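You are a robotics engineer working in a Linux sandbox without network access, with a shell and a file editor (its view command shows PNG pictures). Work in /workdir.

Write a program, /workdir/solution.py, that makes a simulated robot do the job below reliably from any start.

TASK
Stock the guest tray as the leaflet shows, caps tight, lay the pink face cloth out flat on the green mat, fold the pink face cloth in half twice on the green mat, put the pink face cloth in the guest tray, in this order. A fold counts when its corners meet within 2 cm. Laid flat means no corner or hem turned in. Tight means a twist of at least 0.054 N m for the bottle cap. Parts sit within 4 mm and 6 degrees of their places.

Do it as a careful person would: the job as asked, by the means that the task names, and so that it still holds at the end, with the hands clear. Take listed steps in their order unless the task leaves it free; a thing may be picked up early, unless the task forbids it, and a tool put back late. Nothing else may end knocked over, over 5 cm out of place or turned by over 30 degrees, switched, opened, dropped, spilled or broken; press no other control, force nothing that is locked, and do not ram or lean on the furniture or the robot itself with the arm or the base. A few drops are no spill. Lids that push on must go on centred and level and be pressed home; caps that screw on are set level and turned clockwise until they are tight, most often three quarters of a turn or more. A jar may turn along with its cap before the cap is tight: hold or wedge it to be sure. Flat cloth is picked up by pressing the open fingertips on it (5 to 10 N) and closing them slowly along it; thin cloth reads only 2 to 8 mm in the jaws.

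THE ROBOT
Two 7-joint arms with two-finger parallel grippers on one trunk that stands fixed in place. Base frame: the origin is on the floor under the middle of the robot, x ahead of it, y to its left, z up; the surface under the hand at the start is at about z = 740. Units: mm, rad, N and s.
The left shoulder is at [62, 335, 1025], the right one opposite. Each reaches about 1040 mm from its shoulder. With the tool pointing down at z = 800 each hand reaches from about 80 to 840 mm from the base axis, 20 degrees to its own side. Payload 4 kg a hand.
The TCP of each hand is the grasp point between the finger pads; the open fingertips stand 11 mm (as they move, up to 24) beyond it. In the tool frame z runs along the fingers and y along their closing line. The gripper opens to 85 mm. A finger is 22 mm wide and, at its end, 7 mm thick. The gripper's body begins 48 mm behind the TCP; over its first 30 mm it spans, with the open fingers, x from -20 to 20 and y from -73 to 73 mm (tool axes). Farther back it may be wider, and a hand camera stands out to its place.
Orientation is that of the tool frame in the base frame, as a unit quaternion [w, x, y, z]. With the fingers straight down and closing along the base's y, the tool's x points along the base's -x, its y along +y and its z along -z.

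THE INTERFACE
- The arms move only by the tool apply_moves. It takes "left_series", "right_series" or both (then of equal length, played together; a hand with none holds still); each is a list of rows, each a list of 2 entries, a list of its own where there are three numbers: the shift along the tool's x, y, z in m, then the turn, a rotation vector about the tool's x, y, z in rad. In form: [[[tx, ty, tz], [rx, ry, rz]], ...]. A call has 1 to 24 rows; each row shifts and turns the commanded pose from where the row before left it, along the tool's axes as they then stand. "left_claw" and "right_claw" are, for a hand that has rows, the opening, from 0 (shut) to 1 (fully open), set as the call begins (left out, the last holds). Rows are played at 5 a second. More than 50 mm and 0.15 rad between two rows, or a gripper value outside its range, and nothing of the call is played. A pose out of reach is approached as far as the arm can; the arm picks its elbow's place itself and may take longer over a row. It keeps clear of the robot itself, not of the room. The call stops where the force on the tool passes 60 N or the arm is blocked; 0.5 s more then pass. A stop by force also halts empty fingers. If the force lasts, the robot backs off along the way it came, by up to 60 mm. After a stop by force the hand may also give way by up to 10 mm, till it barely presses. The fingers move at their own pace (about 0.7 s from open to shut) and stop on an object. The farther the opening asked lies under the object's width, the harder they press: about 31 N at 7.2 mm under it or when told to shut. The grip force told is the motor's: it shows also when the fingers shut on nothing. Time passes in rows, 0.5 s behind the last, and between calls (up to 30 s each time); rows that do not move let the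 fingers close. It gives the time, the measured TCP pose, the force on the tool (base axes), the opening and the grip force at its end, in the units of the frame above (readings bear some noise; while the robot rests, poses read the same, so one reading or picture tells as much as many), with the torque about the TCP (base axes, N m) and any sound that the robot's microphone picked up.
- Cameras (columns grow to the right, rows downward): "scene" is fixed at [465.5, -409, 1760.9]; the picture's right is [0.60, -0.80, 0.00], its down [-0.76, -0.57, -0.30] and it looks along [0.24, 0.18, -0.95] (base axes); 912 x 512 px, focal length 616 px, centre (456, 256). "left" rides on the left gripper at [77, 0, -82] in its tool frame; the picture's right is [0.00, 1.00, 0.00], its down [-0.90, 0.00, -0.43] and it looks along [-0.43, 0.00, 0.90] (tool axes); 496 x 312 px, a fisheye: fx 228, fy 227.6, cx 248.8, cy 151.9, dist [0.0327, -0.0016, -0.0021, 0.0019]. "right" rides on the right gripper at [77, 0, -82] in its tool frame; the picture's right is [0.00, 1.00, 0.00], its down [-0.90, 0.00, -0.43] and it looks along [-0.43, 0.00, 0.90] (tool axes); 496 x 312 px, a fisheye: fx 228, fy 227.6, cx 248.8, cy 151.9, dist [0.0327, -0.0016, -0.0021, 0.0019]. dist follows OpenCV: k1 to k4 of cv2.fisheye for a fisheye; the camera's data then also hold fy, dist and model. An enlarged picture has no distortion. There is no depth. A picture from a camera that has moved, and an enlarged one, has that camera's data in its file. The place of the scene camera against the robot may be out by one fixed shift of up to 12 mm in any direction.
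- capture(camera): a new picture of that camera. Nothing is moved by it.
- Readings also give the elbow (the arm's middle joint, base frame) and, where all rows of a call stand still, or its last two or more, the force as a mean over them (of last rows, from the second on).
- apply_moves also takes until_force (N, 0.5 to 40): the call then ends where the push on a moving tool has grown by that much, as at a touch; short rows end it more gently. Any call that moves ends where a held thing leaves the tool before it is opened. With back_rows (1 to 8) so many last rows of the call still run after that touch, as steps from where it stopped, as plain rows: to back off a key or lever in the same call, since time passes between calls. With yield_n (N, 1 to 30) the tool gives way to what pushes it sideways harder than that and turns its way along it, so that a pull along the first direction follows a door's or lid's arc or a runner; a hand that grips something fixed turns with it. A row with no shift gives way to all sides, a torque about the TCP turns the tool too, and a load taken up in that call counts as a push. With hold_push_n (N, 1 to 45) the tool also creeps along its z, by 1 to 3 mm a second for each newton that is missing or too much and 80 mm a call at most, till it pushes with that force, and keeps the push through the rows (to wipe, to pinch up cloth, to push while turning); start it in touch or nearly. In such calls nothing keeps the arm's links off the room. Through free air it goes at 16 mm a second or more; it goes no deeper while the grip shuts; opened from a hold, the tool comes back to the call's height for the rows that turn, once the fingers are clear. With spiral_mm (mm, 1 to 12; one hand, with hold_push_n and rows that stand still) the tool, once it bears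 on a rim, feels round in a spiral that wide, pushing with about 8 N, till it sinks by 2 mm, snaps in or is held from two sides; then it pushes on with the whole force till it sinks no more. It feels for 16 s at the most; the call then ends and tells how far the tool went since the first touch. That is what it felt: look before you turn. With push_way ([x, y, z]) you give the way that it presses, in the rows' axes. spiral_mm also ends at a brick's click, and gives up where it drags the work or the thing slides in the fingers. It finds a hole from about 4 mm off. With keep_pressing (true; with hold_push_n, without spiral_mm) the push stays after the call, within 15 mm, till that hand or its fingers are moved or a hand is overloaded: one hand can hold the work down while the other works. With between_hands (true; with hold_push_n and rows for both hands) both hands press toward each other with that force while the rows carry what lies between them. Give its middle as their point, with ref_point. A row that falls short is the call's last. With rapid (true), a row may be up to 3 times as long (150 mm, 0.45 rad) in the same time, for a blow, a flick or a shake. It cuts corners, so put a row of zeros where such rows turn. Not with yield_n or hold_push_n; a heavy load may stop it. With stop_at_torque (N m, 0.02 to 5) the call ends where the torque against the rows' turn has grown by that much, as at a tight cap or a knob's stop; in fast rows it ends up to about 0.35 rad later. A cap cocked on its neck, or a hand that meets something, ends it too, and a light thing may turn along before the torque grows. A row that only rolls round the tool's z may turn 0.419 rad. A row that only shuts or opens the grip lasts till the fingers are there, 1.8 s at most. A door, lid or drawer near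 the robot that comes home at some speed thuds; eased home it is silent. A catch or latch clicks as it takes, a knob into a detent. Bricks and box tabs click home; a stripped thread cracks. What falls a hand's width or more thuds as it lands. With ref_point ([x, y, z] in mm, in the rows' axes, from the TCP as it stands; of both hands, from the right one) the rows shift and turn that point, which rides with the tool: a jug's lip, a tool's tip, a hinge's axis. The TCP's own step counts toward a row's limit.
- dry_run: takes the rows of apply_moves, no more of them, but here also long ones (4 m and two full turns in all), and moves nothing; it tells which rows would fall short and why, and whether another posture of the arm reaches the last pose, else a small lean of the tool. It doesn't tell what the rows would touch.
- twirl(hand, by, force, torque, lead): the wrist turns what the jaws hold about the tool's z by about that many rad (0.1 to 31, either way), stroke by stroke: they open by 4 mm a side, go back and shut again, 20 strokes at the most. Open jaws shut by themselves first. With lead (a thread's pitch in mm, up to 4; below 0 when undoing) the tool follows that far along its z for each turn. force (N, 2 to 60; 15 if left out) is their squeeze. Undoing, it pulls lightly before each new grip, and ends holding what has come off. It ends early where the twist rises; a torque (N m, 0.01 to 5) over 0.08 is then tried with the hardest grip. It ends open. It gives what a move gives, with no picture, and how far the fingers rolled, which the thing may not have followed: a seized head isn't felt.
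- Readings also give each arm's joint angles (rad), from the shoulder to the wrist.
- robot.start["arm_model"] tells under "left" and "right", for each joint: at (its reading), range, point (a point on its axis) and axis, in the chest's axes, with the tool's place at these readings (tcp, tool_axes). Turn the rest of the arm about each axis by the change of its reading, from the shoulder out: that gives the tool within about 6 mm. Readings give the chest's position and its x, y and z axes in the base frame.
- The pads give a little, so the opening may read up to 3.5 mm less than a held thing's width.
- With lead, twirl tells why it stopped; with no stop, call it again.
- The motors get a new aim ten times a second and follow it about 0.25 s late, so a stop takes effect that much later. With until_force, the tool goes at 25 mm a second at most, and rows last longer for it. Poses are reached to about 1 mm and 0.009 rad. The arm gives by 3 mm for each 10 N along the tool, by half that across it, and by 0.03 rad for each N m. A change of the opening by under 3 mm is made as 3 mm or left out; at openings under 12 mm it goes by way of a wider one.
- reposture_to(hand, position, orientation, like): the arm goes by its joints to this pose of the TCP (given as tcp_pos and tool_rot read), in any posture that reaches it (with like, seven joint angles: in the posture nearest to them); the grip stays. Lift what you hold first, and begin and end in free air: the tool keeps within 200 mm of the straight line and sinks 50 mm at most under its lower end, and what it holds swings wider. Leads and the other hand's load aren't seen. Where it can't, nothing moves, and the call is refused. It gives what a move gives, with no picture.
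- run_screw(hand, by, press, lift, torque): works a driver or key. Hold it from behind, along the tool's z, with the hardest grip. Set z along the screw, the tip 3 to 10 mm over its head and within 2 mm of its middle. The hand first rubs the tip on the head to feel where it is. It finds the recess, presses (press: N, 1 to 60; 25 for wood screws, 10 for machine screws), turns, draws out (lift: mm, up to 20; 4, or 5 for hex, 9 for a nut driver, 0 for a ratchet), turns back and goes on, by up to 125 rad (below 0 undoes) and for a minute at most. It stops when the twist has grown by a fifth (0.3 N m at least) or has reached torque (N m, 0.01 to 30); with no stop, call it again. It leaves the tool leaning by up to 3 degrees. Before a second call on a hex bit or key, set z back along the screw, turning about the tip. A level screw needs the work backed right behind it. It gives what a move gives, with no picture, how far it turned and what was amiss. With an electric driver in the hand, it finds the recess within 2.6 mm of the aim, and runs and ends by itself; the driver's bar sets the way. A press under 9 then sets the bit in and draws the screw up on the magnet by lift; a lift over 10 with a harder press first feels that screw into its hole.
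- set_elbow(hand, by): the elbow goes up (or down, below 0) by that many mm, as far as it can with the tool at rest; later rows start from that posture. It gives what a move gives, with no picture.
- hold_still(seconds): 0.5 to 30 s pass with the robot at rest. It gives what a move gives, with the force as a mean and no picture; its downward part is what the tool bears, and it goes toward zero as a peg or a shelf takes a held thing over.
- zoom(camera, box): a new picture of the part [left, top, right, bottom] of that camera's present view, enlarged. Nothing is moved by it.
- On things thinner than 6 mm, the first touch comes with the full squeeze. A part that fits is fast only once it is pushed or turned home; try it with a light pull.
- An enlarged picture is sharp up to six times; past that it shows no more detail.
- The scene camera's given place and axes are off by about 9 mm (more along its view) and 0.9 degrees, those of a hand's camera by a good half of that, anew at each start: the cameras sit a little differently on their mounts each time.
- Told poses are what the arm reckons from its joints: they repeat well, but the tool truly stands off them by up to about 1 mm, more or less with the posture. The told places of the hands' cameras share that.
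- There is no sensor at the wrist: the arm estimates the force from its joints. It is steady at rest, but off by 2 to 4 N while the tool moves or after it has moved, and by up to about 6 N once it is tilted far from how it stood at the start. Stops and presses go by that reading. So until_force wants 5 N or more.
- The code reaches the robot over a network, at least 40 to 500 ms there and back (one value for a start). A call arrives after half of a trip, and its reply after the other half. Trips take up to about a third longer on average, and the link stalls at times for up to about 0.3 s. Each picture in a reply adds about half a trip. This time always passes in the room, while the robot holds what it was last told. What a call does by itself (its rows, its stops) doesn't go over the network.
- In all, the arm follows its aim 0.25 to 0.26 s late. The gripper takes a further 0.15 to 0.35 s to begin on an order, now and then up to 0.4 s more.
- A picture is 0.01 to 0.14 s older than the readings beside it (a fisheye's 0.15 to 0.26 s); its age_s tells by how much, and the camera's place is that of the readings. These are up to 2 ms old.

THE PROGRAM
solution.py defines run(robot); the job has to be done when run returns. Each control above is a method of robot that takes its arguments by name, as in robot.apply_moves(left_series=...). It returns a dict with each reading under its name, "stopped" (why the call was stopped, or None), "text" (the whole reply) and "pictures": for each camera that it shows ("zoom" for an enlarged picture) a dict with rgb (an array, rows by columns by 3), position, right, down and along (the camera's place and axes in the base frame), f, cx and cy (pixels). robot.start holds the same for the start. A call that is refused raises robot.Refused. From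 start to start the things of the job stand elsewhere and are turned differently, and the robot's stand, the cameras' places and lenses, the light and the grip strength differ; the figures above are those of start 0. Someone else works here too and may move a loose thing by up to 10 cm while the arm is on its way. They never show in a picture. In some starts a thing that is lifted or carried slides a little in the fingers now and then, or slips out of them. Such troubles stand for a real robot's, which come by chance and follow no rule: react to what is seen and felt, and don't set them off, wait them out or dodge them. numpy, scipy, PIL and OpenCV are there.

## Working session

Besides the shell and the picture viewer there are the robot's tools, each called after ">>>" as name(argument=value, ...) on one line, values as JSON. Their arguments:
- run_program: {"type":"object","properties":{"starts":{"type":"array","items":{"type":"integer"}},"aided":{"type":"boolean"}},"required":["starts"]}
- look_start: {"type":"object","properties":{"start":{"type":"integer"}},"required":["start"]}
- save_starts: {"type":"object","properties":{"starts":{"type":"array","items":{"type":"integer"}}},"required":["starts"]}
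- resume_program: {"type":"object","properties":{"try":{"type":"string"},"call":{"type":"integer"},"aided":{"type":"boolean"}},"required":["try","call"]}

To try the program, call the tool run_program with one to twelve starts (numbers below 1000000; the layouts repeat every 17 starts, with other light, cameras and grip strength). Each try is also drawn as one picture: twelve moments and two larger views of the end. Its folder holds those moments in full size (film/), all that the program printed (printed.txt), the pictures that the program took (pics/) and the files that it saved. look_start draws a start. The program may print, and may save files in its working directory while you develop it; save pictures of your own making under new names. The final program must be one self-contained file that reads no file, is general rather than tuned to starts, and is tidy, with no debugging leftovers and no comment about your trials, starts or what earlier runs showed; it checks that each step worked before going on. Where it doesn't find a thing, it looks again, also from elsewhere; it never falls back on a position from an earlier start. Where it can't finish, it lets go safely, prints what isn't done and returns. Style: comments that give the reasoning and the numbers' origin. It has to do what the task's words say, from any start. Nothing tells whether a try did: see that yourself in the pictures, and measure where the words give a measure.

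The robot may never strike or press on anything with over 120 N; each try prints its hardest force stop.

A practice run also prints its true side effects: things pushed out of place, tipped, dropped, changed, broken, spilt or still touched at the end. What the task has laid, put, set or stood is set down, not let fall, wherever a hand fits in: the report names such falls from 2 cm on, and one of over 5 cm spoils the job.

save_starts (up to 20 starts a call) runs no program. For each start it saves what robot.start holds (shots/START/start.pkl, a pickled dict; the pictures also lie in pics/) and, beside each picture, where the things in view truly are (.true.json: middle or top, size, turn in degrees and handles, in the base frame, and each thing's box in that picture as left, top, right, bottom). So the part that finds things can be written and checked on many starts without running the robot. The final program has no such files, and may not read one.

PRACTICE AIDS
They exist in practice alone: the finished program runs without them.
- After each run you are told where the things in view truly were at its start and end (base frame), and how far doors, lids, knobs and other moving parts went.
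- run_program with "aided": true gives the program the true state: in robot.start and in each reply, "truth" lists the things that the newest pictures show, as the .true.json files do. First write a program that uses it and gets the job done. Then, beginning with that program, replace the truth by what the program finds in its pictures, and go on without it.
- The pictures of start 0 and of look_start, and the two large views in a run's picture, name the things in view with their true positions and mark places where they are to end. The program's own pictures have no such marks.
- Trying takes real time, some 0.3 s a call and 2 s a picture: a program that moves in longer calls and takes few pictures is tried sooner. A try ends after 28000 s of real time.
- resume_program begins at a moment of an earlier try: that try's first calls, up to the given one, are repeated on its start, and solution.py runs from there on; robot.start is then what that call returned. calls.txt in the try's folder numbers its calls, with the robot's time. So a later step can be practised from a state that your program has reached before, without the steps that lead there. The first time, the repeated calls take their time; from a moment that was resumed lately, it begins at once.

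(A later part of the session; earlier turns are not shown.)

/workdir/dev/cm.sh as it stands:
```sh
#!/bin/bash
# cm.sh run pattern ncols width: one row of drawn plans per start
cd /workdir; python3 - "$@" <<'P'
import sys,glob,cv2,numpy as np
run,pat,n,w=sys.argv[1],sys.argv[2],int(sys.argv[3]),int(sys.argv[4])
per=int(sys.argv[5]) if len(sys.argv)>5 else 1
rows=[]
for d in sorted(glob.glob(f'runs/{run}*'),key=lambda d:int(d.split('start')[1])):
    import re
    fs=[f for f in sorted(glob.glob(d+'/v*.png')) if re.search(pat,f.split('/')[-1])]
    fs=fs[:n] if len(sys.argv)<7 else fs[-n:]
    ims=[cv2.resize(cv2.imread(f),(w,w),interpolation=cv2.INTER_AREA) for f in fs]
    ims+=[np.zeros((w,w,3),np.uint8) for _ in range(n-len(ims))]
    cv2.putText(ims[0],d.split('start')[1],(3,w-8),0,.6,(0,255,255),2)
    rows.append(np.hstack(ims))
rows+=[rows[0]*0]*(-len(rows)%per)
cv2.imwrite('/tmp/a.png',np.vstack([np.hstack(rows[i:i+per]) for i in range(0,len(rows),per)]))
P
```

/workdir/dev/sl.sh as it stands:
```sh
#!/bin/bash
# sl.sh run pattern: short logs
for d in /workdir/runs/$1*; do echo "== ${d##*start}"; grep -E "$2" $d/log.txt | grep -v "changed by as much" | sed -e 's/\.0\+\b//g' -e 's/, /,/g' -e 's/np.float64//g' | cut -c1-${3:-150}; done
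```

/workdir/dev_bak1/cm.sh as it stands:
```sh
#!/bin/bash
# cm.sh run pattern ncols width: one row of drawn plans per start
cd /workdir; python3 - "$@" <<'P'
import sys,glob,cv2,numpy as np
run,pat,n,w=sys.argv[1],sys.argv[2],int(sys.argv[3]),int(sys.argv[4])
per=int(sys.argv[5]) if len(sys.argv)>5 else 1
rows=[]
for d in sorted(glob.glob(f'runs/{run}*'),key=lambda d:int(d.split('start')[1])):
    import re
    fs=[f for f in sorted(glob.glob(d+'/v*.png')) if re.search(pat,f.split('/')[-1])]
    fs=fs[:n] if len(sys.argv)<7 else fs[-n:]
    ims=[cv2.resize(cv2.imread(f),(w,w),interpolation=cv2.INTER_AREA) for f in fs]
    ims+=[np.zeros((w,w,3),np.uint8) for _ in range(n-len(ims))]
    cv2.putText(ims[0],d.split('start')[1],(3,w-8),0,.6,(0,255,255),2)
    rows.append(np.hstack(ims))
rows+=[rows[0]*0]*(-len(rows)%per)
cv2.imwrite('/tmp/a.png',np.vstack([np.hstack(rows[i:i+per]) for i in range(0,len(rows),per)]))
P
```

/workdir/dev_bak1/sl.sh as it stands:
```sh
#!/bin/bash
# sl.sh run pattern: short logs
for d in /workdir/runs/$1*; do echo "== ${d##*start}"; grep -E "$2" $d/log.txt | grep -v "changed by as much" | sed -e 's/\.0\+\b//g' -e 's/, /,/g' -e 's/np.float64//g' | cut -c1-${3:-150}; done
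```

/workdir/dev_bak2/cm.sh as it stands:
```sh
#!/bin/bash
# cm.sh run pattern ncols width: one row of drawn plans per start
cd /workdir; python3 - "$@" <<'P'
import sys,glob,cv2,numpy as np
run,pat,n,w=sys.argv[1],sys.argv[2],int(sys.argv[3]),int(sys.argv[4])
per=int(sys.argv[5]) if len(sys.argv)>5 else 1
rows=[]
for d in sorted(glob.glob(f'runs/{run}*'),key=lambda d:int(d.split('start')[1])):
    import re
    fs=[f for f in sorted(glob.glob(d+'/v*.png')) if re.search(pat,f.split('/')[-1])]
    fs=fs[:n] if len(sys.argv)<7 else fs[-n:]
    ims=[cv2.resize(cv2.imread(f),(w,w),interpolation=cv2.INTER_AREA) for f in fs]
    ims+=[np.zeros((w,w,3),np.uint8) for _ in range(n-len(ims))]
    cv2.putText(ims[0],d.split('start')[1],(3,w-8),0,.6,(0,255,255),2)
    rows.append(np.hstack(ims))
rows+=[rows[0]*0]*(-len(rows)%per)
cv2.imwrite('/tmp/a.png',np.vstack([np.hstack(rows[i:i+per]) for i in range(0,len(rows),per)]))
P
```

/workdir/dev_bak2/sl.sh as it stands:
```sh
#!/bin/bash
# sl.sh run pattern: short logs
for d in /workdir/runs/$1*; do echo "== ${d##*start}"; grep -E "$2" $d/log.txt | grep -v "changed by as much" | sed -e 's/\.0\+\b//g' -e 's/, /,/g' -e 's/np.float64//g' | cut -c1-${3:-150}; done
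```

>>> run_program(starts=[245,246,247,248], aided=true)

```text
start 245: the program ran to its end; ended at 294 s after 142 calls; force stops 0; side effects: none; picture: runs/047_start245/film.png
truly, at the start (base frame, mm): guest tray middle [532.0, -358.0, 750.0], turned 97.0 degrees; little shampoo bottle middle [477.0, -281.0, 780.0], turned 97.0 degrees; little lotion bottle middle [488.0, -379.0, 780.0], turned 97.0 degrees; round soap middle [564.0, -276.0, 757.0], turned 97.0 degrees; bottle cap middle [529.0, -330.0, 753.0], turned 97.0 degrees; bottle cap middle [584.0, -372.0, 753.0], turned 97.0 degrees; pink face cloth middle [756.0, -453.0, 760.0], its own corners [[775.0, -377.0, 747.0], [700.0, -442.0, 743.0], [732.0, -596.0, 743.0], [850.0, -390.0, 744.0]], 35% lying open; green mat top [640.0, -165.0, 740.0], turned -90.0 degrees; guest tray inside top [528.0, -325.0, 745.0], turned 97.0 degrees; yellow t-shirt middle [624.0, 104.0, 763.0], its own corners (two of the hem, then the upper outer ends) [[535.0, 85.0, 742.0], [605.0, 26.0, 755.0], [679.0, 17.0, 751.0], [589.0, 206.0, 741.0]], the middle of its top edge [731.0, 72.0, 754.0], 24% lying open; guest tray leaflet middle [876.0, -81.0, 873.0], turned -93.0 degrees
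truly, at the end (base frame, mm): guest tray middle [531.0, -477.0, 750.0], turned 96.0 degrees; little shampoo bottle middle [476.0, -400.0, 780.0], turned 96.0 degrees; little lotion bottle middle [487.0, -498.0, 780.0], turned 96.0 degrees; round soap middle [563.0, -395.0, 757.0], turned 96.0 degrees; bottle cap middle [528.0, -450.0, 753.0], turned 96.0 degrees; bottle cap middle [583.0, -492.0, 753.0], turned 96.0 degrees; pink face cloth middle [548.0, -151.0, 753.0], its own corners [[605.0, -81.0, 747.0], [603.0, -76.0, 755.0], [595.0, -75.0, 761.0], [612.0, -92.0, 745.0]], 27% lying open; green mat top [640.0, -165.0, 740.0], turned -90.0 degrees; guest tray inside top [527.0, -444.0, 745.0], turned 96.0 degrees; folded blue t-shirt middle [611.0, 344.0, 770.0], turned -89.0 degrees; folded blue t-shirt middle [607.0, 337.0, 750.0], turned -91.0 degrees; yellow t-shirt middle [624.0, 104.0, 763.0], its own corners (two of the hem, then the upper outer ends) [[535.0, 85.0, 742.0], [605.0, 26.0, 755.0], [679.0, 17.0, 751.0], [589.0, 206.0, 741.0]], the middle of its top edge [731.0, 72.0, 754.0], 24% lying open; guest tray leaflet middle [876.0, -81.0, 873.0], turned -93.0 degrees

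start 246: the program ran to its end; ended at 287 s after 136 calls; force stops 0; side effects: none; picture: runs/047_start246/film.png
truly, at the start (base frame, mm): guest tray middle [483.0, -411.0, 750.0], turned -170.0 degrees; little shampoo bottle middle [409.0, -470.0, 780.0], turned -170.0 degrees; little lotion bottle middle [507.0, -453.0, 780.0], turned -170.0 degrees; round soap middle [399.0, -383.0, 757.0], turned -170.0 degrees; bottle cap middle [456.0, -415.0, 753.0], turned -170.0 degrees; bottle cap middle [494.0, -358.0, 753.0], turned -170.0 degrees; pink face cloth middle [725.0, -435.0, 761.0], its own corners [[732.0, -355.0, 743.0], [670.0, -432.0, 743.0], [713.0, -575.0, 743.0], [801.0, -370.0, 744.0]], 34% lying open; green mat top [640.0, -115.0, 740.0], turned -90.0 degrees; guest tray inside top [450.0, -416.0, 745.0], turned -170.0 degrees; yellow t-shirt middle [624.0, 154.0, 763.0], its own corners (two of the hem, then the upper outer ends) [[535.0, 135.0, 742.0], [605.0, 76.0, 755.0], [679.0, 67.0, 751.0], [589.0, 256.0, 741.0]], the middle of its top edge [731.0, 122.0, 754.0], 24% lying open
truly, at the end (base frame, mm): guest tray middle [483.0, -411.0, 750.0], turned -170.0 degrees; little shampoo bottle middle [409.0, -470.0, 780.0], turned -170.0 degrees; little lotion bottle middle [507.0, -453.0, 780.0], turned -170.0 degrees; round soap middle [399.0, -383.0, 757.0], turned -170.0 degrees; bottle cap middle [456.0, -415.0, 753.0], turned -170.0 degrees; bottle cap middle [494.0, -358.0, 753.0], turned -170.0 degrees; pink face cloth middle [580.0, -106.0, 754.0], its own corners [[607.0, -27.0, 744.0], [622.0, -25.0, 750.0], [619.0, -23.0, 761.0], [636.0, -39.0, 744.0]], 27% lying open; green mat top [640.0,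 -115.0, 740.0], turned -90.0 degrees; guest tray inside top [450.0, -416.0, 745.0], turned -170.0 degrees; yellow t-shirt middle [624.0, 154.0, 763.0], its own corners (two of the hem, then the upper outer ends) [[535.0, 135.0, 742.0], [605.0, 76.0, 755.0], [679.0, 67.0, 751.0], [589.0, 256.0, 741.0]], the middle of its top edge [731.0, 122.0, 754.0], 24% lying open; folded blue t-shirt middle [611.0, 394.0, 770.0], turned -89.0 degrees; folded blue t-shirt middle [607.0, 387.0, 750.0], turned -91.0 degrees; guest tray leaflet middle [920.0, -35.0, 873.0], turned -86.0 degrees

start 247: the program ran to its end; ended at 281 s after 143 calls; force stops 0; side effects: none; picture: runs/047_start247/film.png
truly, at the start (base frame, mm): guest tray middle [541.0, -324.0, 750.0], turned -171.0 degrees; little shampoo bottle middle [466.0, -383.0, 780.0], turned -171.0 degrees; little lotion bottle middle [564.0, -367.0, 780.0], turned -171.0 degrees; round soap middle [457.0, -296.0, 757.0], turned -171.0 degrees; bottle cap middle [513.0, -328.0, 753.0], turned -171.0 degrees; bottle cap middle [553.0, -271.0, 753.0], turned -171.0 degrees; pink face cloth middle [789.0, -379.0, 762.0], its own corners [[808.0, -309.0, 743.0], [733.0, -378.0, 743.0], [788.0, -521.0, 743.0], [858.0, -310.0, 749.0]], 33% lying open; green mat top [640.0, -115.0, 740.0], turned -90.0 degrees; guest tray inside top [508.0, -329.0, 745.0], turned -171.0 degrees; yellow t-shirt middle [624.0, 155.0, 763.0], its own corners (two of the hem, then the upper outer ends) [[535.0, 135.0, 742.0], [605.0, 76.0, 755.0], [679.0, 67.0, 751.0], [589.0, 256.0, 741.0]], the middle of its top edge [731.0, 122.0, 754.0], 24% lying open
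truly, at the end (base frame, mm): guest tray middle [542.0, -394.0, 750.0], turned -170.0 degrees; little shampoo bottle middle [468.0, -453.0, 780.0], turned -170.0 degrees; little lotion bottle middle [565.0, -437.0, 780.0], turned -170.0 degrees; round soap middle [458.0, -367.0, 757.0], turned -170.0 degrees; bottle cap middle [514.0, -399.0, 753.0], turned -170.0 degrees; bottle cap middle [553.0, -342.0, 753.0], turned -170.0 degrees; pink face cloth middle [603.0, -103.0, 753.0], its own corners [[664.0, -35.0, 748.0], [656.0, -24.0, 752.0], [661.0, -38.0, 765.0], [678.0, -44.0, 744.0]], 28% lying open; green mat top [640.0, -115.0, 740.0], turned -90.0 degrees; guest tray inside top [509.0, -400.0, 745.0], turned -170.0 degrees; yellow t-shirt middle [624.0, 155.0, 763.0], its own corners (two of the hem, then the upper outer ends) [[535.0, 135.0, 742.0], [605.0, 76.0, 755.0], [679.0, 67.0, 751.0], [589.0, 256.0, 741.0]], the middle of its top edge [731.0, 122.0, 754.0], 24% lying open; folded blue t-shirt middle [611.0, 394.0, 770.0], turned -89.0 degrees; folded blue t-shirt middle [607.0, 387.0, 750.0], turned -91.0 degrees

start 248: the program ran to its end; ended at 297 s after 144 calls; force stops 0; side effects: none; picture: runs/047_start248/film.png
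truly, at the start (base frame, mm): guest tray middle [485.0, -407.0, 750.0], turned 104.0 degrees; little shampoo bottle middle [420.0, -338.0, 780.0], turned 104.0 degrees; little lotion bottle middle [444.0, -434.0, 780.0], turned 104.0 degrees; round soap middle [505.0, -321.0, 757.0], turned 104.0 degrees; bottle cap middle [478.0, -380.0, 753.0], turned 104.0 degrees; bottle cap middle [538.0, -414.0, 753.0], turned 104.0 degrees; pink face cloth middle [805.0, -405.0, 762.0], its own corners [[806.0, -327.0, 746.0], [753.0, -410.0, 743.0], [825.0, -545.0, 743.0], [881.0, -325.0, 744.0]], 33% lying open; green mat top [640.0, -115.0, 740.0], turned -90.0 degrees; guest tray inside top [476.0, -374.0, 745.0], turned 104.0 degrees; yellow t-shirt middle [624.0, 154.0, 763.0], its own corners (two of the hem, then the upper outer ends) [[535.0, 135.0, 742.0], [605.0, 76.0, 755.0], [679.0, 67.0, 751.0], [589.0, 256.0, 741.0]], the middle of its top edge [731.0, 122.0, 754.0], 24% lying open
truly, at the end (base frame, mm): guest tray middle [484.0, -436.0, 750.0], turned 103.0 degrees; little shampoo bottle middle [420.0, -366.0, 780.0], turned 103.0 degrees; little lotion bottle middle [443.0, -463.0, 780.0], turned 103.0 degrees; round soap middle [506.0, -351.0, 757.0], turned 103.0 degrees; bottle cap middle [478.0, -409.0, 753.0], turned 103.0 degrees; bottle cap middle [537.0, -444.0, 753.0], turned 103.0 degrees; pink face cloth middle [580.0, -103.0, 753.0], its own corners [[640.0, -33.0, 744.0], [638.0, -30.0, 749.0], [635.0, -32.0, 763.0], [646.0, -46.0, 743.0]], 27% lying open; green mat top [640.0, -115.0, 740.0], turned -90.0 degrees; guest tray inside top [476.0, -404.0, 745.0], turned 103.0 degrees; yellow t-shirt middle [624.0, 154.0, 763.0], its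 own corners (two of the hem, then the upper outer ends) [[535.0, 135.0, 742.0], [605.0, 76.0, 755.0], [679.0, 67.0, 751.0], [589.0, 256.0, 741.0]], the middle of its top edge [731.0, 122.0, 754.0], 24% lying open; folded blue t-shirt middle [611.0, 394.0, 770.0], turned -89.0 degrees; folded blue t-shirt middle [607.0, 387.0, 750.0], turned -91.0 degrees; guest tray leaflet middle [923.0, -54.0, 873.0], turned -97.0 degrees
```

```bash
cd /workdir; bash dev/sl.sh 047 'X|pinch|neat|stowed|^holds|^tow|lacks|MARK|held|amiss|^stow|slide|edge' 170; bash dev/cm.sh 047 cloth 7 260
```

```text
== 245
slide [0,-120] 0
holds False 0.34 []
tow [831.6,-408.8] False
 pinch [('r',5.1,[745,-38,12,-9])]
holds False 0.47 [((0.16),15,0,(0,0)),((0.02),39,0,(0,0)),((0.02),58,0,(0,0))]
 pinch [('l',4,[744,-37,10,-8]),('r',4,[745,143,-10,7])]
 neat? 0 [-3.3,-4.9,-5.2,-1.1] 5.62
MARK stage0 144.30
edge 1 0
 pinch [('l',4.4,[743,-90,7,-12]),('r',6.1,[744,90,7,12])]
 neat? 1 [-1.1,12.7,-2.9,0.5] 10.21
X F1 L [-11,13] R [14,21] moved [11.6,-3.6] [4.6,-11.6] [-71.6,0.6]
MARK stage1 187.40
edge 2 0
 pinch [('r',7.2,[744,-2,1,11])]
 neat? 2 [-2.5,2.8,4.6,-1.6] 8.02
X F2 [[12,-10],[9,-7],[13,-20]] z [5,9,20,25] spread 24
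MARK stage2 214.50
edge 4 0.08
 pinch [('r',10.8,[752,87,-14,16])]
stow [3,0,46] -180
 held 10.10
 stowed? -2 [-0.1,2.5]
 neat? 2 [-0.8,-3.1,4.9,1.6] 7.61
X ST [[10,-10],[12,-10],[13,-17]] z [4,7,15,23] spread 21
edge 4 0
 pinch [('r',13.7,[750,107,-14,-5])]
stow [4,1,47] -180
 held 12.30
 stowed? -8.15 [-0.6,-0.1]
 neat? 2 [4.5,-2,4.8,1.3] 6.72
X ST [[11,-7],[16,-9],[17,-17]] z [5,7,15,21] spread 24
== 246
holds False 0.33 []
tow [791.5,-395.3] False
 pinch [('r',7.2,[744,-23,5,-2])]
holds False 0.58 [((0.24),16,0,(0,0)),((0.09),50,0,(0,0)),((0.02),48,0,(0,0)),((0.02),57,0,(0,0)),((0.02),58,180,(0,0))]
 pinch [('l',4.5,[745,-11,12,-2]),('r',3.9,[746,148,8,-5])]
 neat? 0 [-2.2,-1.7,-6.5,0.6] 5.21
MARK stage0 132.60
edge 1 0
 pinch [('l',6,[744,-91,7,-12]),('r',5.1,[745,90,7,12])]
 neat? 1 [-1.2,12.4,-2.1,1.9] 10.52
X F1 L [-13,11] R [1,14] moved [10.2,-0.6] [10.2,-4.6] [-133.2,1.6]
MARK stage1 177.10
edge 2 0
 pinch [('r',6.9,[745,-0,0,11])]
 neat? 2 [2.6,3.1,1.3,3.6] 3.21
X F2 [[11,-11],[9,-5],[8,-7]] z [4,9,18,27] spread 16
MARK stage2 205.90
edge 4 0.11
 pinch [('r',11.1,[753,92,-15,19])]
stow [3,0,46] -180
 held 9.90
 stowed? 9.97 [-15.4,1.7]
X ST [[14,-32],[16,-20],[17,-22]] z [4,5,15,25] spread 35
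edge 4 0.03
 pinch [('r',10.8,[751,98,-14,0])]
stow [3,0,46] -180
 held 9.90
 stowed? 7.59 [10.3,2.8]
X ST [[12,-29],[14,-14],[16,-17]] z [4,4,10,21] spread 31
== 247
slide [0,-70] 0
holds False 0.32 []
tow [848.6,-334.1] False
 pinch [('r',6.7,[746,-5,19,-2])]
holds False 0.39 [((0.57),15,0,(0,0)),((0.03),74,180,(0,1))]
 pinch [('l',5.1,[744,-14,12,-4]),('r',4.5,[743,144,2,-1])]
 neat? 0 [-4,-4.1,-1.8,0] 5.16
MARK stage0 139.20
edge 1 0
 pinch [('l',4.8,[744,-89,7,-12]),('r',6.4,[744,92,6,12])]
 neat? 1 [-3.6,-2,-0.6,0.7] 4.18
X F1 L [13,-2] R [-2,6] moved [-2.2,10.7] [11.8,6.7] [-135.8,-2.7]
MARK stage1 181.60
edge 2 0
 pinch [('r',10.4,[744,3,-0,12])]
 neat? 2 [-0.1,8.5,4.6,-1] 9.74
X F2 [[-2,13],[2,9],[-12,14]] z [3,8,13,25] spread 18
MARK stage2 206.80
edge 4 0.07
 pinch [('r',10.4,[751,88,-14,16])]
stow [3,0,46] -180
 held 9.60
 stowed? 2 [-11.5,2.7]
 neat? 2 [2.9,-1.3,0.8,8.5] 8.60
X ST [[6,-5],[14,-14],[1,-8]] z [4,8,13,25] spread 20
edge 4 0
 pinch [('r',12.8,[750,102,-15,-3])]
stow [3,0,46] -180
 held 12
 stowed? -0 [-13.4,-0.6]
 neat? 2 [14,0.8,-4.4,11] 19.32
X ST [[9,-14],[20,-22],[6,-17]] z [4,8,12,25] spread 30
== 248
slide [0,-30] 0
holds False 0.33 []
tow [867.5,-346.6] False
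 pinch [('r',5.2,[746,148,18,-11])]
holds False 0.48 [((0.66),15,0,(0,0)),((0.13),49,180,(0,0)),((0.03),74,180,(0,1)),((0.03),51,0,(0,0)),((0.04),4,0,(0,0))]
 pinch [('l',4.3,[745,-29,10,-6]),('r',4.3,[743,144,1,-0])]
 neat? 0 [-1.5,-2.7,-5,-1] 5.08
MARK stage0 148.20
edge 1 0
 pinch [('l',6,[744,-90,7,-12]),('r',4.8,[744,91,7,12])]
 neat? 1 [-1,14,-2.8,-0.7] 7.56
X F1 L [-9,15] R [10,15] moved [12.6,-3] [5.6,-5] [-117.6,-1]
MARK stage1 192.10
edge 2 0
 pinch [('r',7.1,[745,-2,1,11])]
 neat? 2 [-1.9,4.2,3.1,2] 5.78
X F2 [[16,-8],[16,-7],[15,-16]] z [3,7,13,25] spread 22
MARK stage2 219.20
edge 4 0.07
 pinch [('r',12.5,[750,90,-15,15])]
stow [3,0,46] -180
 held 11.60
 stowed? -3 [-0.5,1.8]
 neat? 2 [1.3,3.4,1.9,1.9] 6.20
X ST [[13,-8],[17,-9],[15,-15]] z [3,5,10,21] spread 21
edge 4 0
 pinch [('r',12,[750,105,-14,-4])]
stow [3,0,46] -180
 held 11.60
 stowed? -13.07 [-2.4,-0.3]
 neat? 2 [3.1,2.1,0.1,2.3] 6.38
X ST [[13,-6],[16,-8],[14,-11]] z [3,4,9,23] spread 18
```

View /tmp/a.png

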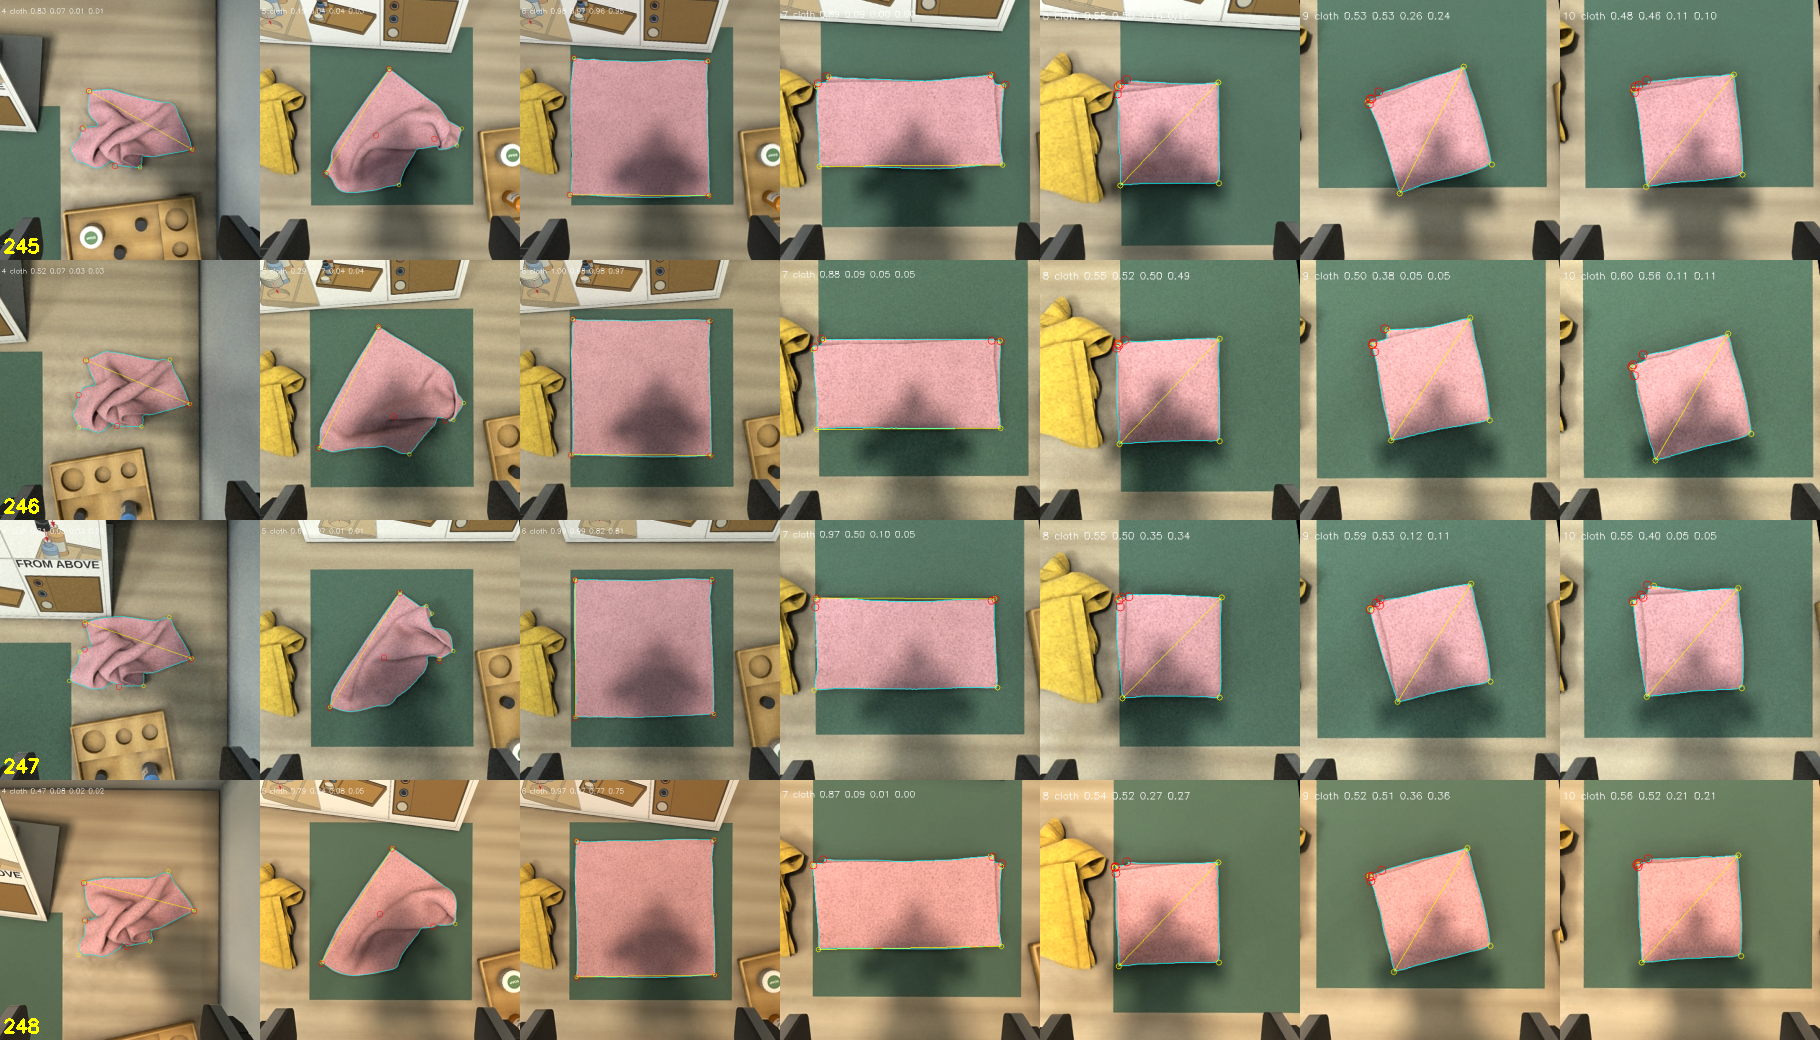

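```bash
cd /workdir; cat dev/m1_motion.py
```

```text
import cv2
import numpy as np
from scipy import ndimage
from scipy.optimize import least_squares
from scipy.spatial.transform import Rotation

# Lengths are in mm and angles in degrees, all in the base frame.

# ---------------------------------------------------------------- geometry

HANDS = ('left', 'right')
TABLE = 740.0       # the counter's height, as the task gives it; contacts are felt, not assumed
SHOULDER = {'left': np.array([60.0, 330.0, 1025.0]), 'right': np.array([60.0, -330.0, 1025.0])}
TIP = 24.0          # the shut fingertips stand this far beyond the TCP
WRIST = 309.5       # wrist centre behind the TCP, from arm_model
REACH = (290.0, 718.0)  # shoulder to wrist; the links allow 244 to 735, the ends are kept spare


def unit(v):
    return np.asarray(v, float) / (np.linalg.norm(v) + 1e-12)


def way(angle):
    return np.array([np.cos(np.radians(angle)), np.sin(np.radians(angle))])


def heading(v):
    return float(np.degrees(np.arctan2(v[1], v[0])))


def wrap(angle, period=360.0):
    return (angle + period / 2) % period - period / 2


def perp(v):
    """The vector turned a quarter turn anticlockwise."""
    return np.array([-v[1], v[0]])


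def spin(angle):
    return np.column_stack([way(angle), perp(way(angle))])


def dist(a, b):
    return float(np.linalg.norm(np.asarray(a, float) - b))


def pose(xy, z, yaw, lean=(0.0, 0.0)):
    """A hand's pose as six numbers that can be blended linearly.

    xy and z place the shut fingertips. yaw is the heading of the camera's side of the hand; it
    is never wrapped, so a blend cannot cross the wrist's end stop, which lies where the camera
    points back along the arm. lean tips the fingers from straight down toward its direction.
    """
    return np.array([xy[0], xy[1], z, yaw, lean[0], lean[1]], float)


def shifted(p, xy=(0.0, 0.0), z=0.0):
    return p + np.array([xy[0], xy[1], z, 0.0, 0.0, 0.0])


def axes(p):
    lean = Rotation.from_rotvec(np.radians([p[5], -p[4], 0.0])).as_matrix()
    c, s = way(p[3])
    return lean @ np.array([[c, s, 0.0], [s, -c, 0.0], [0.0, 0.0, -1.0]])


def tcp(p):
    return p[:3] - TIP * axes(p)[:, 2]


def pose_of(position, matrix, near_yaw):
    z = matrix[:, 2]
    lean = unit(z[:2]) * np.degrees(np.arctan2(np.hypot(z[0], z[1]), -z[2]))
    upright = Rotation.from_rotvec(np.radians([-lean[1], lean[0], 0.0])).as_matrix() @ matrix
    tip = position + TIP * z
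    return pose(tip, tip[2], near_yaw + wrap(heading(upright[:, 0]) - near_yaw), lean)


def tip_rise(opening):
    """How far the tips draw back as the jaws open: they swing on 57 mm links, 13 mm in all."""
    return 56.9 - np.sqrt(57.15 ** 2 - (opening / 2 - 5.2) ** 2)


def touching(p, opening):
    """The pose moved so that the lowest edges of the open fingertips are where its point was."""
    x, _, z = axes(p).T
    return p + np.append(z * tip_rise(opening) + x * 11 * np.clip(x[2] / 0.1, -1, 1), np.zeros(3))


def hand_balls(p, opening):
    """Balls (centres, radii) that wrap the hand, measured from pictures of it."""
    half = opening / 2
    balls = [(0, 0, -75, 30), (84, 0, -98, 22), (55, 0, -115, 15),      # palm, camera, its stalk
             (-40, 0, -92, 22), (-40, 0, -118, 22), (0, 0, -310, 55)]   # box on the back, wrist
    balls += [(0, 0, z, 41) for z in range(-115, -290, -40)]
    for side in (-1, 1):
        balls += [(0, side * (half + 3), 10 - tip_rise(opening), 12),
                  (0, side * (half + 8), -15 - tip_rise(opening), 16),
                  (0, side * (30 + 0.5 * half), -52, 25), (0, side * 42, -82, 25),
                  (57, side * 24, -152, 28)]                            # sensor head
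    balls = np.array(balls, float)
    return tcp(p) + balls[:, :3] @ axes(p).T, balls[:, 3]


def hand_gap(a, b, opening=40.0):
    (ca, ra), (cb, rb) = hand_balls(a, opening), hand_balls(b, opening)
    return float((np.linalg.norm(ca[:, None] - cb, axis=2) - ra[:, None] - rb).min())


def arm_heading(hand, p):
    return heading(p[:2] - SHOULDER[hand][:2])


def wrist(p):
    return p[:3] - (TIP + WRIST) * axes(p)[:, 2]


def stretch(hand, p):
    return dist(wrist(p), SHOULDER[hand])


def arm_gap(left, right):
    """How far, seen from above, either wrist keeps from the line of the other arm."""
    gaps = []
    for own, other, shoulder in ((left, right, SHOULDER['right']), (right, left, SHOULDER['left'])):
        arm, point = (wrist(other) - shoulder)[:2], (wrist(own) - shoulder)[:2]
        gaps.append(dist(point, arm * np.clip(point @ arm / (arm @ arm), 0, 1)))
    return min(gaps)


def reachable(hand, p):
    return (REACH[0] <= stretch(hand, p) <= REACH[1]
            and abs(p[3] - arm_heading(hand, p)) <= 150)    # the wrist's stop is at 175


def leaned(hand, p):
    """The pose, leaning outward along the arm just as much as its reach asks."""
    p = p.copy()
    for _ in range(70):
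        if stretch(hand, p) <= REACH[1]:
            break
        p[4:] += way(arm_heading(hand, p))
    return p


# ---------------------------------------------------------------- moving

class Trouble(Exception):
    """A step cannot be done; the text tells which."""


class Arms:
    """Plays absolute poses as the relative rows that apply_moves takes."""

    ROW_TIME, ROW_SHIFT, ROW_TURN, ROWS = 0.2, 48.0, 0.145, 24   # just inside the limits

    def __init__(self, robot):
        self.robot = robot
        self.now = robot.start
        self.aim = {h: pose((0, 0), 0, self.wrist_yaw(h)) for h in HANDS}
        self.aim = {h: self.measured(h) for h in HANDS}
        self.adrift = set()     # hands whose commanded pose is only roughly known after a contact
        self.wall = (way(-90), 590.0)   # normal and offset; taken to be close until it is seen
        self.topped = None      # where the right elbow was when it was last raised

    def wrist_yaw(self, hand):
        """The yaw to within a fraction of a turn, from the last joint, to fix its winding."""
        last = np.degrees(self.now[hand + '_joint angles'][6])
        return arm_heading(hand, self.now[hand + '_tcp_pos']) + (last if hand == 'right' else -last)

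    def measured(self, hand):
        w, x, y, z = self.now[hand + '_tool_rot']
        return pose_of(np.array(self.now[hand + '_tcp_pos'], float),
                       Rotation.from_quat([x, y, z, w]).as_matrix(), self.aim[hand][3])

    def width(self, hand):
        return self.now[hand + '_gripper_width']

    def force(self, hand):
        return np.array(self.now.get(hand + '_mean force', self.now[hand + '_force']), float)

    def call(self, name, **args):
        self.now = getattr(self.robot, name)(**args)
        trace(self, name, args)  #DEV
        return self.now

    def resync(self, hand):
        self.aim[hand] = self.measured(hand)

    def mind_elbow(self, goal):
        """Raises the right elbow if the next move might take it to the wall, of which the arm knows nothing.

        The elbow is 72 thick. It drifts to the right by 0.8 for each degree of an anticlockwise
        roll, and follows the hand by about half.
        """
        normal, offset = self.wall
        step, elbow = goal - self.aim['right'], self.now['right_elbow']
        drift = 0.9 * max(step[3], 0) + 0.6 * max(normal @ step[:2], 0) + 0.15 * np.linalg.norm(step[:3]) + dist(step[4:], 0)
        if offset - normal @ elbow[:2] < 100 + drift and (self.topped is None or dist(elbow, self.topped) > 25):
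            self.topped = self.call('set_elbow', hand='right', by=150)['right_elbow']

    def play(self, tracks, opening=None, **options):
        """Plays lists of poses, one a row. Returns why the motion ended early, or None."""
        count = len(next(iter(tracks.values())))
        calls = -(-count // self.ROWS)
        if 'right' in tracks:
            yaws = [self.aim['right'][3]] + [p[3] for p in tracks['right']]
            calls = max(calls, int(np.ceil(np.maximum(np.diff(yaws), 0).sum() / 95)))
        for part in np.array_split(np.arange(count), calls):
            args = dict(options)
            if 'right' in tracks and not options:
                self.mind_elbow(tracks['right'][part[-1]])
            for hand, track in tracks.items():
                rows, last = [], self.aim[hand]
                for p in (track[i] for i in part):
                    turn = Rotation.from_matrix(axes(last).T @ axes(p)).as_rotvec()
                    shift = axes(last).T @ (tcp(p) - tcp(last)) / 1000
                    rows.append([shift.tolist(), turn.tolist()])
                    last = p
                args[hand + '_series'] = rows
                if opening is not None:
                    args[hand + '_claw'] = min(1.0, opening / 85.0)
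            reply = self.call('apply_moves', **args)
            short = any(dist(self.measured(h)[:4], track[part[-1]][:4]) > 5 for h, track in tracks.items())
            cut = reply['stopped'] or ('out of reach' if short and 'out of reach' in reply['text'] else None)
            for hand, track in tracks.items():
                self.aim[hand] = track[part[-1]].copy()
                pushed = bool(cut) or 'hold_push_n' in options or 'yield_n' in options
                moved = dist(track[0][:3], track[part[-1]][:3]) > 5
                if pushed or (hand in self.adrift and moved):
                    self.resync(hand)
                    (self.adrift.add if pushed else self.adrift.discard)(hand)
            if cut:
                return cut
        return None

    def glide(self, paths, speed=220.0, opening=None, **options):
        """Moves hands together through their waypoints, easing in and out."""
        knots = {h: np.vstack([self.aim[h], np.atleast_2d(path)]) for h, path in paths.items()}
        legs = np.full(len(next(iter(knots.values()))) - 1, 1e-6)       # rows for each leg
        for k in knots.values():
            for i, (a, b) in enumerate(zip(k[:-1], k[1:])):
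                turn = np.radians(np.hypot(b[3] - a[3], dist(a[4:], b[4:])))
                shift = dist(a[:3], b[:3])
                legs[i] = max(legs[i], shift / (speed * self.ROW_TIME), turn / self.ROW_TURN,
                              (shift + TIP * turn) / self.ROW_SHIFT)
        marks = np.concatenate([[0.0], np.cumsum(legs)])
        count = int(np.ceil(marks[-1])) + (2 if marks[-1] > 1 else 0)
        while True:
            pace = np.minimum(1.0, np.minimum(np.arange(count) + 1, count - np.arange(count)) / 2.5)
            at = np.cumsum(pace) / pace.sum() * marks[-1]
            tracks = {h: np.column_stack([np.interp(at, marks, k[:, i]) for i in range(6)])
                      for h, k in knots.items()}
            if all(self.fits(self.aim[h], track) for h, track in tracks.items()):
                return self.play(tracks, opening, **options)
            count += 1

    def fits(self, last, track):
        for p in track:
            turn = Rotation.from_matrix(axes(last).T @ axes(p)).magnitude()
            if turn > self.ROW_TURN + 0.003 or dist(tcp(p), tcp(last)) > self.ROW_SHIFT + 1:
                return False
            last = p
        return True

    def go(self, hand, path, speed=220.0, opening=None, **options):
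        return self.glide({hand: path}, speed, opening, **options)

    def stay(self, hands, rows=1, opening=None, **options):
        """Rows without motion: for the fingers, a press, or a steady force reading."""
        return self.play({h: [self.aim[h]] * rows for h in hands}, opening, **options)

    def screw(self, hand, by, press):
        """Turns a hand clockwise about its own axis under a steady press.

        Rows of more than about 8 degrees would be made up by swinging the elbow.
        """
        count = int(np.ceil(by / 8.0))
        for part in np.array_split(np.arange(count), -(-count // self.ROWS)):
            rows = [[[0, 0, 0], [0, 0, np.radians(by) / count]]] * len(part)
            reply = self.call('apply_moves', **{hand + '_series': rows}, hold_push_n=press, keep_pressing=True)
            self.aim[hand][3] -= by * len(part) / count / (2 if reply['stopped'] else 1)
            self.resync(hand)
            if reply['stopped']:
                break
```

```bash
cd /workdir; for s in 246 248; do echo == $s; awk -F'[/\\]]' '$2>205 && $2<246' runs/047_start$s/trace.txt | cut -c1-170 | sed -e 's/\.0\b//g' -e 's/, /,/g' | grep -E "apply" ; done
```

```text
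== 246
[654/205.9] apply r [558.8,-22.7,978.7,1.2,14,0.1] F [0,1,-1] Tz -0.06 w 85.2 0.1 E [225,-191,1386]  
[662/210.5] apply r [652.6,3.5,792.3,91.7,-15.7,18.5] F [-0.4,-0.2,-1.1] Tz -0.17 w 54.3 0.1 E [455,-227,1127]  
[664/211.5] apply r [652.9,3,792.8,91.6,-15.6,18.4] F [-0.1,-0.1,-1.5] Tz -0.12 w 54.3 0.2 E [455,-228,1128]  
[674/215.2] apply r [652.9,3.1,748.8,91.6,-15.6,18.4] F [-1,-0.7,1.5] Tz -0.11 w 54.3 0.1 E [460,-229,1110] {'until_force': 12} 
[680/216.7] apply r [653.9,3.5,748.1,91.5,-15.1,18.4] F [-0.1,-2.3,5] Tz -0.06 w 54.9 1.1 E [459,-230,1113] {'hold_push_n': 7} 
[689/218.5] apply r [651,3.3,748.9,92,-15.3,18.3] F [2.2,-1.1,3.9] Tz -0.08 w 46.5 1.9 E [458,-231,1118] {'hold_push_n': 7} 
[698/220.3] apply r [647,3.4,748.9,91.7,-15.1,18.7] F [2.8,-0.7,5.7] Tz -0.16 w 36.9 2.3 E [457,-235,1126] {'hold_push_n': 7} 
[707/222] apply r [641.9,4.4,748.9,91.7,-15.2,18.5] F [3.2,0.2,5.9] Tz -0.11 w 31.2 2.8 E [456,-236,1133] {'hold_push_n': 7} 
[714/223.3] apply r [637.7,3.8,749.7,91.6,-15.3,18.6] F [0,-1.2,7.1] Tz -0.22 w 20.7 5.9 E [454,-239,1139] {'hold_push_n': 7} 
[723/225.2] apply r [634.9,4.2,750.5,91.7,-15.5,18.5] F [1.6,-0.5,8.7] Tz -0.07 w 16.5 8.4 E [454,-239,1142] {'hold_push_n': 7} 
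[731/227] apply r [635.1,3.8,752.8,91.6,-15.1,18.9] F [1.9,-2.3,9.4] Tz -0.07 w 11.1 35.5 E [453,-242,1146] {'hold_push_n': 7} 
[756/230.9] apply r [510.2,-92,922.8,90.4,-1.1,-0.4] F [0.1,1.5,-1.6] Tz -0.09 w 9.9 33.3 E [283,-263,1376]  
[760/232.4] apply r [511.1,-91.6,923.6,90.5,-0.8,-0.3] F [-0.6,0.9,-1] Tz -0.19 w 9.9 33.6 E [282,-264,1376]  
[773/235.8] apply r [626.4,-91.8,760.5,89.7,0.3,0.2] F [-1.3,0.5,0.9] Tz 0.17 w 9.9 33.6 E [398,-236,1258]  
[780/237.9] apply r [626.7,-92.2,760.7,89.8,0.4,0.1] F [-0.4,0.5,-1.2] Tz -0.09 w 50.1 0.1 E [398,-236,1258]  
[784/240] apply r [631,-92.2,820.7,89.8,0.4,0.2] F [-0.5,-0.2,-0.2] Tz -0.18 w 50.1 0 E [383,-242,1280]  
[785/241] apply l [330.5,289.2,970.1,-8.6,-0.1,-0.1] F [0.1,-2.2,-0.5] Tz -0.06 w 30.3 0.1 E [56,342,1445]  
[787/244.7] apply r [539,-115.1,979.2,0.7,14.8,0.3] F [0.7,0.4,-1.2] Tz -0.17 w 85.2 0.1 E [192,-248,1416]  
[788/245.8] apply r [539.1,-115,978.8,0.8,14.8,0.2] F [0.6,0.5,-1.1] Tz -0.16 w 85.2 0.1 E [192,-248,1416]  
== 248
[611/205.5] apply r [616.3,-213.9,743.5,-1.4,0.7,11] F [-0.3,-2.9,7.8] Tz -0.1 w 16.8 1.4 E [385,-286,1288] {'hold_push_n': 7} 
[624/207.3] apply r [616.2,-213.1,744.8,-1.6,0.6,11] F [1.1,-0.7,7.2] Tz -0.03 w 7.1 22.6 E [385,-286,1289] {'hold_push_n': 7} 
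[652/211.2] apply r [607.5,8.4,768.9,4.7,1.6,-23.4] F [2.5,-0.9,0.4] Tz -0.12 w 6.9 20.6 E [351,-45,1130]  
[660/213] apply r [607,7.4,769.3,4.7,1.8,-24] F [2.4,0.2,-0.3] Tz -0.09 w 33.6 0.1 E [350,-44,1130]  
[668/215] apply r [607.4,27.9,828.6,4.9,5,-21.8] F [1.8,-0.8,-0.6] Tz -0.12 w 33.6 0.1 E [335,-44,1166]  
[669/215.9] apply l [328,290.3,968.7,-8.4,0.2,-0.2] F [0.5,-2,0.5] Tz 0.22 w 30.4 0.2 E [51,341,1445]  
[672/218.2] apply r [560.8,-32.6,979.2,0.7,13.9,-0.1] F [2.3,-0.3,2.2] Tz -0.07 w 84.8 0.1 E [211,-172,1384]  
[674/219.2] apply r [560.7,-32.4,978.8,0.8,13.9,-0.1] F [2.4,-0.4,1.7] Tz -0.08 w 84.8 0 E [211,-172,1384]  
[682/223.5] apply r [651.4,-5.4,790.7,89.4,-14.8,14.7] F [0.7,-0.6,0] Tz -0.11 w 54 0 E [448,-210,1136]  
[683/224.5] apply r [651.6,-5.6,791.1,89.3,-14.7,14.6] F [0.7,-0.7,0] Tz -0.1 w 54 0.1 E [447,-210,1137]  
[693/228] apply r [650.8,-5.5,747,89.3,-14.8,14.7] F [0.8,0.2,0.5] Tz -0.04 w 54 0.1 E [452,-210,1121] {'until_force': 12} 
[699/229.4] apply r [652.6,-5.3,745.9,89.2,-14.2,14.5] F [2.3,-2.4,4.1] Tz -0.08 w 54.7 1.3 E [451,-210,1123] {'hold_push_n': 7} 
[705/231.1] apply r [650.3,-5.1,746.9,89.2,-14,15] F [5.3,-1.8,6.6] Tz -0.1 w 45.6 1.8 E [450,-213,1132] {'hold_push_n': 7} 
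[713/232.7] apply r [644.8,-4.7,747.2,89.2,-14.6,14.6] F [1.3,-2.9,5.6] Tz -0.19 w 36.4 2.3 E [449,-211,1134] {'hold_push_n': 7} 
[721/234.4] apply r [640.2,-4.8,747.3,89.1,-15,14.9] F [3.8,-1.3,5.4] Tz -0.14 w 30.8 1 E [448,-214,1140] {'hold_push_n': 7} 
[730/236.1] apply r [636.1,-4.7,748.6,89.6,-14.9,14.8] F [1.9,-2.9,8] Tz -0.11 w 22.4 4.6 E [446,-215,1147] {'hold_push_n': 7} 
[740/237.8] apply r [632.2,-4.7,749.8,89.5,-14.6,14.6] F [1.7,-1.4,10.1] Tz -0.13 w 16 9.8 E [443,-215,1155] {'hold_push_n': 7} 
[750/239.8] apply r [631.5,-4.7,750.5,89.6,-14.7,14.8] F [-0.7,-0.6,6.1] Tz -0.05 w 12.5 27.5 E [443,-216,1156] {'hold_push_n': 7} 
[773/243.7] apply r [499.1,-89.7,925.4,89.8,-0.4,-0.2] F [1,-0.7,-0.8] Tz -0.08 w 11.6 24.9 E [260,-246,1385]  
[778/245.1] apply r [499,-89.4,925.3,89.8,-0.4,-0.2] F [0.7,-0.8,-0.5] Tz 0.01 w 11.6 25 E [260,-245,1385]  
```

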